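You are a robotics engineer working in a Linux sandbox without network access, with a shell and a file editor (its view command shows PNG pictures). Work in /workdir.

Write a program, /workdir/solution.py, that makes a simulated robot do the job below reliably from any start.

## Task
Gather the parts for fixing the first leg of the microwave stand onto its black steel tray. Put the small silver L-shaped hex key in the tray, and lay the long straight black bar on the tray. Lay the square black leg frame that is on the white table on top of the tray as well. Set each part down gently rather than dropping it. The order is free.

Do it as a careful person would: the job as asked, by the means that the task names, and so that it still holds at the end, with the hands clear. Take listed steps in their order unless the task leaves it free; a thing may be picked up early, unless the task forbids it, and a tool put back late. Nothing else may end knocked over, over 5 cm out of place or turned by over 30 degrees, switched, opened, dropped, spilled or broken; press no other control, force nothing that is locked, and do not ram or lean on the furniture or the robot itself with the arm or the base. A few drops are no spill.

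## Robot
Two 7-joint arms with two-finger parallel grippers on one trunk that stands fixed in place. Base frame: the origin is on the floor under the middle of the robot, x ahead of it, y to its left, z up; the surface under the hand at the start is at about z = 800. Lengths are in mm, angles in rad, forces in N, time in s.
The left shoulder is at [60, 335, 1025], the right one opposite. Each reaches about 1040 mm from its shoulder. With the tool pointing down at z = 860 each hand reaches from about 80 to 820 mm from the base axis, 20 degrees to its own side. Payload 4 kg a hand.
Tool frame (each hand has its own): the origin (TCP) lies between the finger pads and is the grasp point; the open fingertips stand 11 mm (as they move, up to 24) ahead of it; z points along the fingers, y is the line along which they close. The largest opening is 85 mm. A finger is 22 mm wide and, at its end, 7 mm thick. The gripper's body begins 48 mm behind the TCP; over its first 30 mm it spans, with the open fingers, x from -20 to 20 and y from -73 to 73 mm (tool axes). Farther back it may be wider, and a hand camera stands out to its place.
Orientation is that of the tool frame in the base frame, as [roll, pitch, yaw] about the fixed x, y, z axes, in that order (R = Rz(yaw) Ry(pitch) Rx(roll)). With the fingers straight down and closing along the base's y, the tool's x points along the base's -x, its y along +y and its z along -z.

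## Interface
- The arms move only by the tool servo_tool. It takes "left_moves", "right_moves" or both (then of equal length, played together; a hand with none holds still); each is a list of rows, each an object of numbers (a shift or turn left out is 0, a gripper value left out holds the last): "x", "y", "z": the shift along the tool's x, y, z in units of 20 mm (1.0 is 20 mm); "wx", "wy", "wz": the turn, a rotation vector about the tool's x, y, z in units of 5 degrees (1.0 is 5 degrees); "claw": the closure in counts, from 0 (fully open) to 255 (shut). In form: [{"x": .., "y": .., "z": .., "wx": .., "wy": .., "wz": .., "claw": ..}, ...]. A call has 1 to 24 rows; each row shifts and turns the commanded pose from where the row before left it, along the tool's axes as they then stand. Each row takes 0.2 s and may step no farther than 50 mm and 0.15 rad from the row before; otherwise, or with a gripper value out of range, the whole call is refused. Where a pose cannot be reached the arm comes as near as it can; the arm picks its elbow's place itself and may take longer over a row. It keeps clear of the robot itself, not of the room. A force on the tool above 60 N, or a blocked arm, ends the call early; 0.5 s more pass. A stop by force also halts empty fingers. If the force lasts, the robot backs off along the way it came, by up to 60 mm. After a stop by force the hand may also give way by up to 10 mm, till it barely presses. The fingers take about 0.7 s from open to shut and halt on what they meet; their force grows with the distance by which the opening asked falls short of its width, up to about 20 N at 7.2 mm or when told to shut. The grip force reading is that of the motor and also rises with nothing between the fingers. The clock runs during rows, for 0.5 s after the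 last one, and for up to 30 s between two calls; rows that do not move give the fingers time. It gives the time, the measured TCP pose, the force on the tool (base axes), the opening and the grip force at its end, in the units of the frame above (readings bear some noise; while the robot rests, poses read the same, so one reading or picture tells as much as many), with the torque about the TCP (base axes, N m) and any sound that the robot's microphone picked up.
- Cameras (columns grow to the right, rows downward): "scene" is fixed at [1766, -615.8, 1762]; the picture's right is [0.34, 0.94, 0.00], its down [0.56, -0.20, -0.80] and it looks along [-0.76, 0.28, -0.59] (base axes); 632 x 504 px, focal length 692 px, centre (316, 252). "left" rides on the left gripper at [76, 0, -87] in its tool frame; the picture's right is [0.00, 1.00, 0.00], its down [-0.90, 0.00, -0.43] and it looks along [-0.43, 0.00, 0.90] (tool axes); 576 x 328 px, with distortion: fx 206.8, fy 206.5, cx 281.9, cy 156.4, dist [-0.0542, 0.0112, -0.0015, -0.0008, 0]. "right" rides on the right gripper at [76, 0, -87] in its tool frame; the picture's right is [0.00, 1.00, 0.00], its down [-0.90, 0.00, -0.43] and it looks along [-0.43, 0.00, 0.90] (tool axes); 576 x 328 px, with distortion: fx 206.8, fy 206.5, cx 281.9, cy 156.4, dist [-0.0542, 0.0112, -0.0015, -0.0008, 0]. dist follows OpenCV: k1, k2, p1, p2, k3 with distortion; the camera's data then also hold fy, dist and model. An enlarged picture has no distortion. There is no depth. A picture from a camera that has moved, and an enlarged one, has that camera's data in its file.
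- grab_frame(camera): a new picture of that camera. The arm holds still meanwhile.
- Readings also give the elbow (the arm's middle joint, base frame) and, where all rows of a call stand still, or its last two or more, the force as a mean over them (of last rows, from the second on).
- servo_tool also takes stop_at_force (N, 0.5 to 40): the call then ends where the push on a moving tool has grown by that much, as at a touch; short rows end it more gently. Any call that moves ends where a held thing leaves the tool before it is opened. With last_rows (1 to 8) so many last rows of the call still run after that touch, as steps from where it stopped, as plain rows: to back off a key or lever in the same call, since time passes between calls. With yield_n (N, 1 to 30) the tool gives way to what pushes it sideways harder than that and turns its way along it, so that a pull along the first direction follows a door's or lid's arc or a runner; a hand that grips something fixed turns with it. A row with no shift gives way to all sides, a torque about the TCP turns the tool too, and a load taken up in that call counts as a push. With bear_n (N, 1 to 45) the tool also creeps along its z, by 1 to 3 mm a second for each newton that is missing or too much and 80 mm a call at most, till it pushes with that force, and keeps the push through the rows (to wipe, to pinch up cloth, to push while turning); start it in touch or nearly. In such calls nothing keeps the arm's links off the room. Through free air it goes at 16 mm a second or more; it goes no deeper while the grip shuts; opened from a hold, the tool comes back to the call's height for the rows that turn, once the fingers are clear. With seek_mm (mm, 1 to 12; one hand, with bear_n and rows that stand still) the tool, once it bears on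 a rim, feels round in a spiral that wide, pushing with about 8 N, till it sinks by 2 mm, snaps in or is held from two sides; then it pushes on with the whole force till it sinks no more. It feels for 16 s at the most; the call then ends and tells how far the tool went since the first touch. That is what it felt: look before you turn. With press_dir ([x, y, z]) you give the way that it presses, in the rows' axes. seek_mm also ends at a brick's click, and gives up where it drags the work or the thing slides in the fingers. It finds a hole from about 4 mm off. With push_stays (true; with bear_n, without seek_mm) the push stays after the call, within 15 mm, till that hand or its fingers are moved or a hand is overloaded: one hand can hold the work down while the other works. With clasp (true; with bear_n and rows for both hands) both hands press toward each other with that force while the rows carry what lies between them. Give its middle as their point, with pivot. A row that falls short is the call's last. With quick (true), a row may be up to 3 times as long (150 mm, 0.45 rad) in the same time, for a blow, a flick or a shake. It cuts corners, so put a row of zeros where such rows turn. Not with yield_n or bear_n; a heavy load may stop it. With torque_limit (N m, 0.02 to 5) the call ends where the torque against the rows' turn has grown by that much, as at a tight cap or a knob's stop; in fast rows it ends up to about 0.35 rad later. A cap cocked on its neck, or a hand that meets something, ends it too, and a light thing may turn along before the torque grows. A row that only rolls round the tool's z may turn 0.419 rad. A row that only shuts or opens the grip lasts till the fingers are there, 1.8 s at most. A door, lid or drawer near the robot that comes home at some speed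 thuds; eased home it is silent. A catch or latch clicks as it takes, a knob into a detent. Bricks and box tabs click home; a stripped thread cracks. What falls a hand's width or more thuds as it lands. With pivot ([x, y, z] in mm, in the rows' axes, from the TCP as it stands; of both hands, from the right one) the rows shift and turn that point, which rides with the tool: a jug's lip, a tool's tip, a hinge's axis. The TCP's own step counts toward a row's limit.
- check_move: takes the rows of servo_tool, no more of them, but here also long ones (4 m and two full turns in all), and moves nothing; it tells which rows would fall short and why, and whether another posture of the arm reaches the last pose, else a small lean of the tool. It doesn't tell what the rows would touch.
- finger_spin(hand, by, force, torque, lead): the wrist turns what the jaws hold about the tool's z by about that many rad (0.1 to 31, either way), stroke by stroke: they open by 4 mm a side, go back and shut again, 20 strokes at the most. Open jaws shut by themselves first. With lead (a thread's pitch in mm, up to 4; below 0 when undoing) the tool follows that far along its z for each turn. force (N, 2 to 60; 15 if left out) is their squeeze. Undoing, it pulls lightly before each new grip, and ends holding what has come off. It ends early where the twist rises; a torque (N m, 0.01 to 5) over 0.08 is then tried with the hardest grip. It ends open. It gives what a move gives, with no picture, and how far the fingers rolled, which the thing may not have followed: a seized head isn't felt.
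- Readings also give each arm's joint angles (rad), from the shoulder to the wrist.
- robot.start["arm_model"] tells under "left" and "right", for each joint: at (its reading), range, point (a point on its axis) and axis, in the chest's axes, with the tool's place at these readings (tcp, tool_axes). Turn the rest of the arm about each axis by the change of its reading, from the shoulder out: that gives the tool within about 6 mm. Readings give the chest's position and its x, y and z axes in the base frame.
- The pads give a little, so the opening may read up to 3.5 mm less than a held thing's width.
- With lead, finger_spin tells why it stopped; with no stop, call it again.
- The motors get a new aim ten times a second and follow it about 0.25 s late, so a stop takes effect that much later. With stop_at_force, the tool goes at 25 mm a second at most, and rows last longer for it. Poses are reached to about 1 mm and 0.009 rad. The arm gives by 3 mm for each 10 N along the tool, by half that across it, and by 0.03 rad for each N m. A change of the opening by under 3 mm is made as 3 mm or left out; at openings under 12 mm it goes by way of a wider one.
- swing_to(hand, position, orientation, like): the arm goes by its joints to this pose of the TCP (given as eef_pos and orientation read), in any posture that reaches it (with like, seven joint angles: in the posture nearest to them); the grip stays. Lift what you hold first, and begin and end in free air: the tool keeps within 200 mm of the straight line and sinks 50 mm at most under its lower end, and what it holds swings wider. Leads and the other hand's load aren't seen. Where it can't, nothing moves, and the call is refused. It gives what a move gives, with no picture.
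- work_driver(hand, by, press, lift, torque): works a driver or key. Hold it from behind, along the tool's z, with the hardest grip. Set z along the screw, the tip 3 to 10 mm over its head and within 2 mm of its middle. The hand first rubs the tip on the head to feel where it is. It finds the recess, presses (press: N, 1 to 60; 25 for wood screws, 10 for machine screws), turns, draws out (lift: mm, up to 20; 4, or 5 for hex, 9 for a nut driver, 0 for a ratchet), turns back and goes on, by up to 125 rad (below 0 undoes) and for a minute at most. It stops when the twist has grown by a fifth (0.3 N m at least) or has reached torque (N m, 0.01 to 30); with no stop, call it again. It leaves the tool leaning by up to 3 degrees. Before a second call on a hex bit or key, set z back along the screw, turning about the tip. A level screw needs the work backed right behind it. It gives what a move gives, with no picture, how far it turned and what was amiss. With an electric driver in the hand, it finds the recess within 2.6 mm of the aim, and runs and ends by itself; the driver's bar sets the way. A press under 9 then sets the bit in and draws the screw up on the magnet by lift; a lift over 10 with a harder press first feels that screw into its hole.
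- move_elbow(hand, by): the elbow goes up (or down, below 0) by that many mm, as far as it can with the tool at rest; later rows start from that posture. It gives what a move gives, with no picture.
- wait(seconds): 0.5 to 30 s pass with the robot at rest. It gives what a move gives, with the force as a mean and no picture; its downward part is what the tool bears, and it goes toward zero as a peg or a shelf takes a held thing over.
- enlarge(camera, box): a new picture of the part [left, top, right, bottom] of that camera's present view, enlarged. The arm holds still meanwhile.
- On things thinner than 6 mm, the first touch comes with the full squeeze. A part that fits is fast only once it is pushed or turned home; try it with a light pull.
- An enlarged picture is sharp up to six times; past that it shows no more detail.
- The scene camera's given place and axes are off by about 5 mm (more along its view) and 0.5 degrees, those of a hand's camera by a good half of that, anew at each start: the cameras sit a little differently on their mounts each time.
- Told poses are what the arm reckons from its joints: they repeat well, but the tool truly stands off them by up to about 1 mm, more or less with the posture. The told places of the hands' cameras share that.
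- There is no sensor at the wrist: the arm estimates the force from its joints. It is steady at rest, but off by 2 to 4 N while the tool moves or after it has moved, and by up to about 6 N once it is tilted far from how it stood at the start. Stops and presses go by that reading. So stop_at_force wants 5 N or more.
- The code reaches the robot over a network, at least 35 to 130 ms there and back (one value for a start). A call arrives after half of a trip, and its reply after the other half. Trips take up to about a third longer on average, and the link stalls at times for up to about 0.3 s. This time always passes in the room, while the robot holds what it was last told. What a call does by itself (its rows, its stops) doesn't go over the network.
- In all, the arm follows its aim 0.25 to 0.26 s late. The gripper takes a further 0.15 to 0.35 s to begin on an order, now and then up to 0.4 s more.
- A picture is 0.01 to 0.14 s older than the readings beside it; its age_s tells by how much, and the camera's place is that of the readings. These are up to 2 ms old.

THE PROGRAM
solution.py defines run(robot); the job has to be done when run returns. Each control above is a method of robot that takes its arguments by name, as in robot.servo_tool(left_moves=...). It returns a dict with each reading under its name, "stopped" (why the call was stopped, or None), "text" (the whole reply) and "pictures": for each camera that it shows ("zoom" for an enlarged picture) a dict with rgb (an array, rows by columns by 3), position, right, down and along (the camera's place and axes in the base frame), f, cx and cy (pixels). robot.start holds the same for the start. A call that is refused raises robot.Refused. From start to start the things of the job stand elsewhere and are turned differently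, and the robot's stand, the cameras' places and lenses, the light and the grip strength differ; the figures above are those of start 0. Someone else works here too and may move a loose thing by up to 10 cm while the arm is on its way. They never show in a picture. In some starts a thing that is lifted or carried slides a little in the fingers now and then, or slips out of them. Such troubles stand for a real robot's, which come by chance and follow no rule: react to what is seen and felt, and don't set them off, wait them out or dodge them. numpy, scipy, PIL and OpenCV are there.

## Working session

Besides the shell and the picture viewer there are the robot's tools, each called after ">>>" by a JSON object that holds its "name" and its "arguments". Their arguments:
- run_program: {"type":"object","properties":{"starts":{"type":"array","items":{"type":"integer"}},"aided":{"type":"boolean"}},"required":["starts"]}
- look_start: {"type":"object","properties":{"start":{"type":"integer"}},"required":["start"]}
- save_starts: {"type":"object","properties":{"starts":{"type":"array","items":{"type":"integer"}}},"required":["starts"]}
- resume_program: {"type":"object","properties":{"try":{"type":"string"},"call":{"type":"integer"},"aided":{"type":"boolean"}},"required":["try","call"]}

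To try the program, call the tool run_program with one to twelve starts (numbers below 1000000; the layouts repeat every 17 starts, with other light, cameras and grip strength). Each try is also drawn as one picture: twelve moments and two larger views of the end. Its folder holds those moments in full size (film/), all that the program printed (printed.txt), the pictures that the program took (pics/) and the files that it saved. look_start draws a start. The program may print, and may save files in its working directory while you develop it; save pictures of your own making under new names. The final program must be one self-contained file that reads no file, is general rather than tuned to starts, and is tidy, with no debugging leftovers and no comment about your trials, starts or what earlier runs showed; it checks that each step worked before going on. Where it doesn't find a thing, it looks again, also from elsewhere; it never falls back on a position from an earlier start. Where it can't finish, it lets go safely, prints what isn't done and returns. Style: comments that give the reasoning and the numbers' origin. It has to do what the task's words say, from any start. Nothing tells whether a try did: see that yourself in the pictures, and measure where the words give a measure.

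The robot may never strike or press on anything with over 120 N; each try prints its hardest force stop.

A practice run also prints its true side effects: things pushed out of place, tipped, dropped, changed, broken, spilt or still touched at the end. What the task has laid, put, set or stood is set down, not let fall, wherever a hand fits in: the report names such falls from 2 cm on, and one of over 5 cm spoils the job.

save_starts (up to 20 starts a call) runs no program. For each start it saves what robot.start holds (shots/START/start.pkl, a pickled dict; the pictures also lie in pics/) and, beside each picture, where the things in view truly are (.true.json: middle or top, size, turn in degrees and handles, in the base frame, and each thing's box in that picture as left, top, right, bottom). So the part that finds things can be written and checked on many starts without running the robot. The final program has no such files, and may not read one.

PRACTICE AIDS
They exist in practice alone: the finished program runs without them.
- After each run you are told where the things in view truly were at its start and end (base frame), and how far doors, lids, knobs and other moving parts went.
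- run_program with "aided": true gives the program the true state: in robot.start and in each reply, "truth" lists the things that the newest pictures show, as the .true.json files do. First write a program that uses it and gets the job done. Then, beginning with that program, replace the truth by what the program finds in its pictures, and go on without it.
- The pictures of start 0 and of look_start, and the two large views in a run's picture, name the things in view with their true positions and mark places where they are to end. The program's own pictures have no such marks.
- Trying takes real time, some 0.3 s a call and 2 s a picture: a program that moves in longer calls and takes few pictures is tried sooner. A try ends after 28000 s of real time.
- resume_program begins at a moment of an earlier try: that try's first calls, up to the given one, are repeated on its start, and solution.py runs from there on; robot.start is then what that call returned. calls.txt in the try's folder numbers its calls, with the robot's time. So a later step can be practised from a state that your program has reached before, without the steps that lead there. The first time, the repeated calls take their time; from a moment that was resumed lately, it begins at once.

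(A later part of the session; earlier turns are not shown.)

View /workdir/pics/b.png

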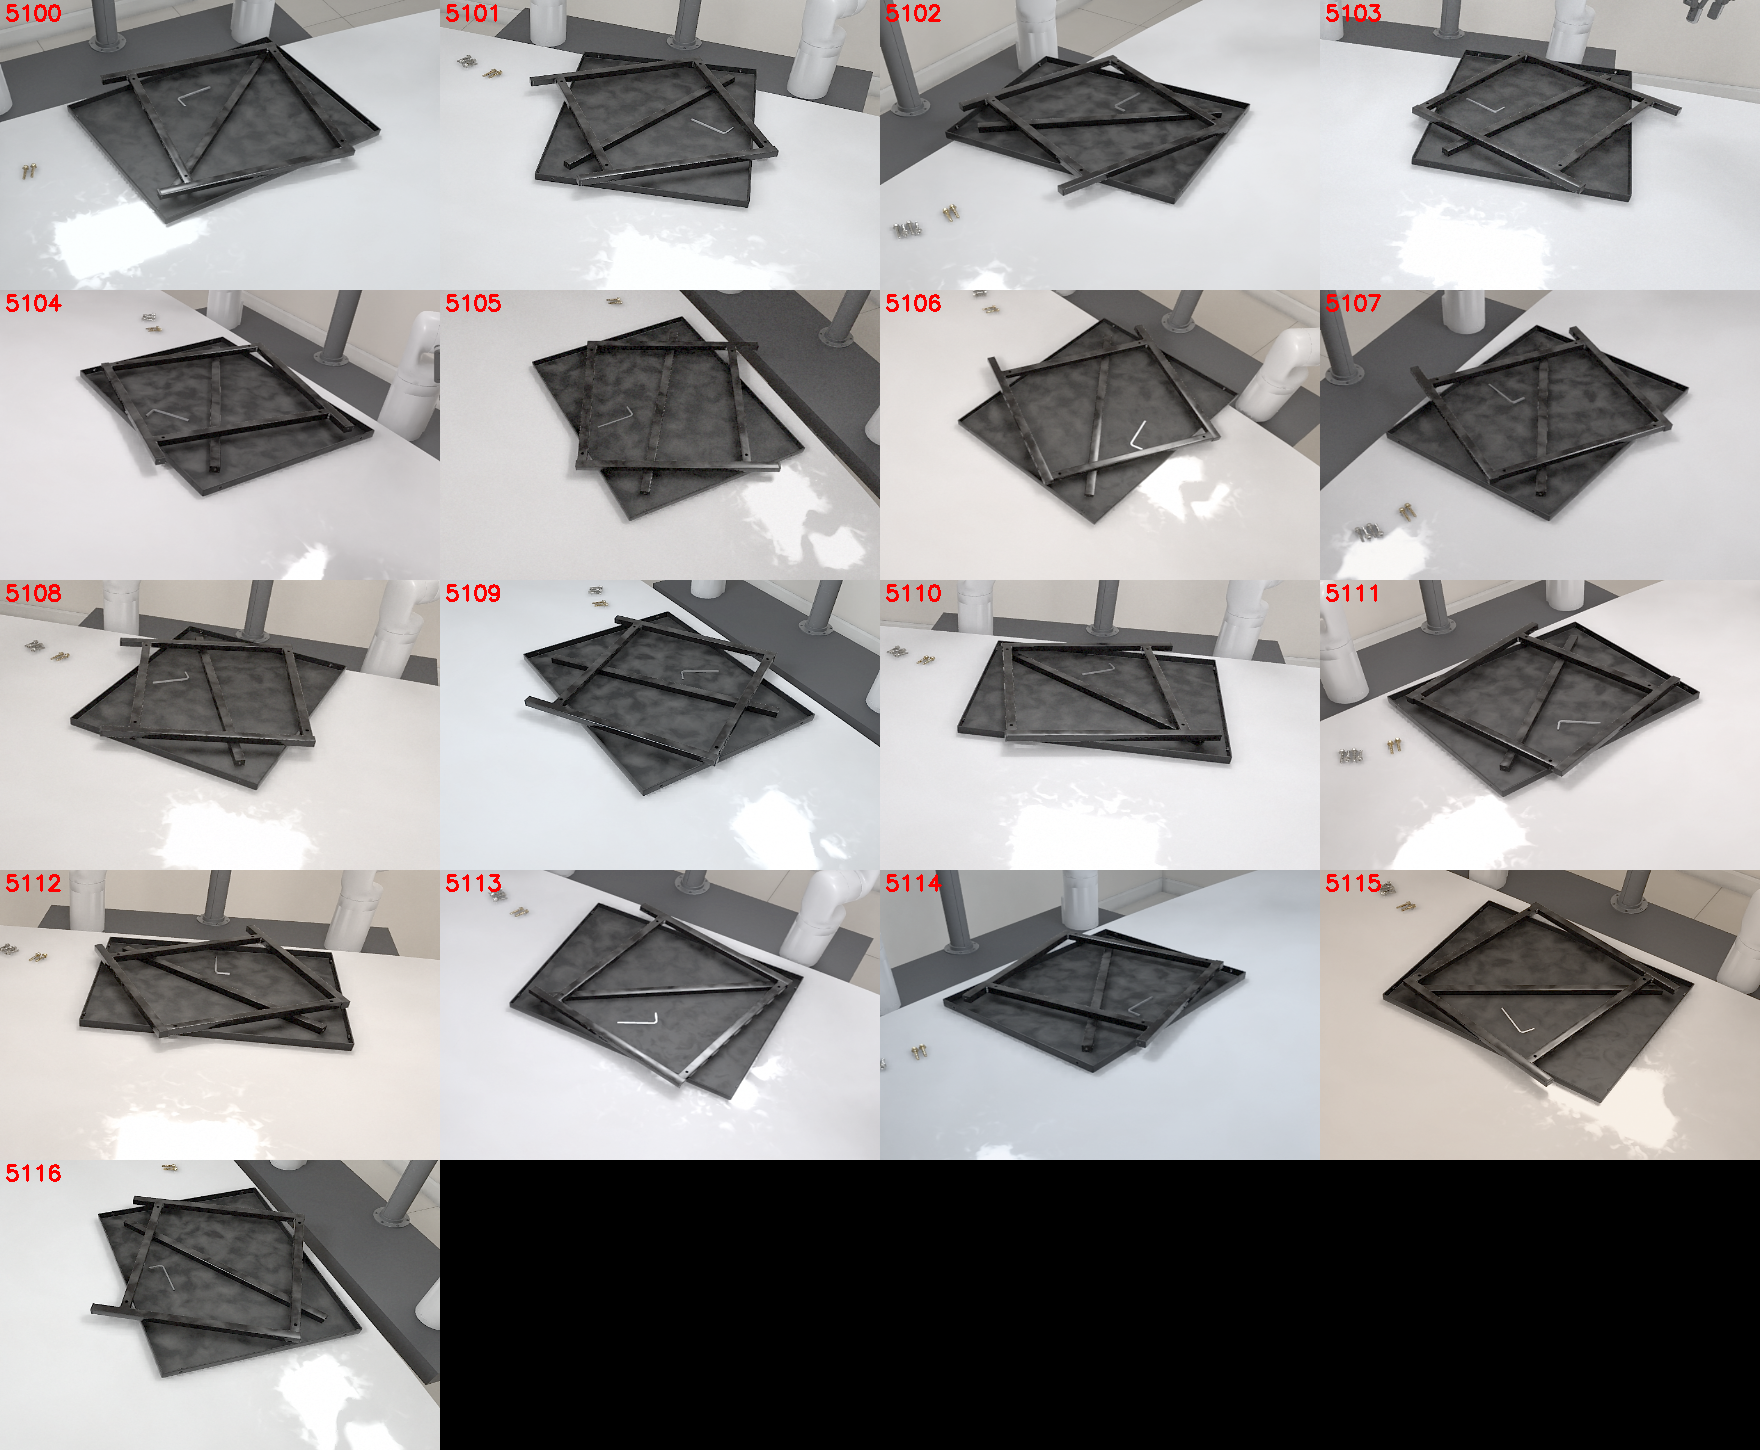

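View /workdir/runs/024_start5108/film.png

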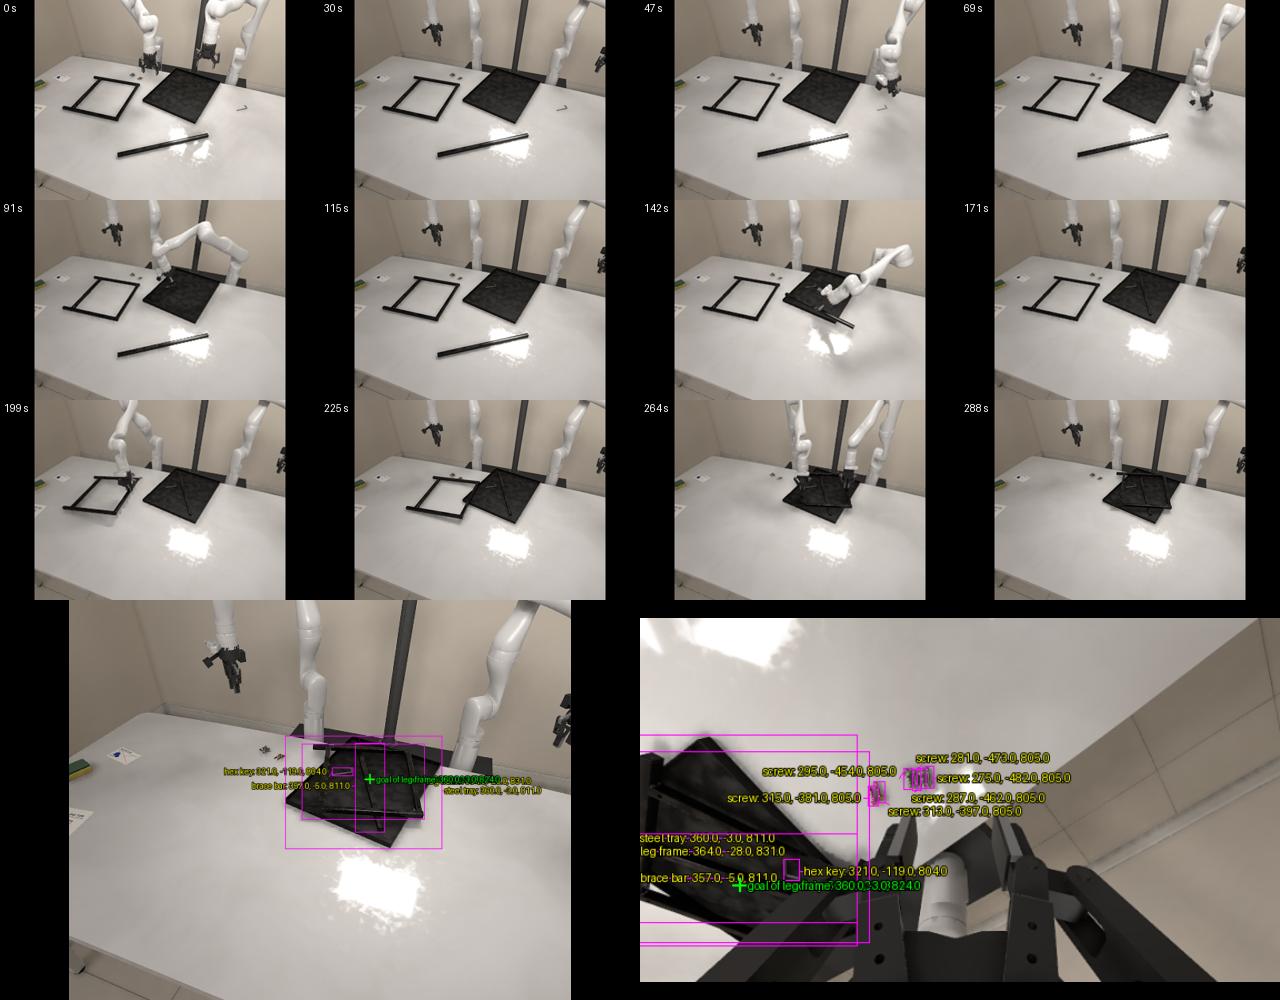

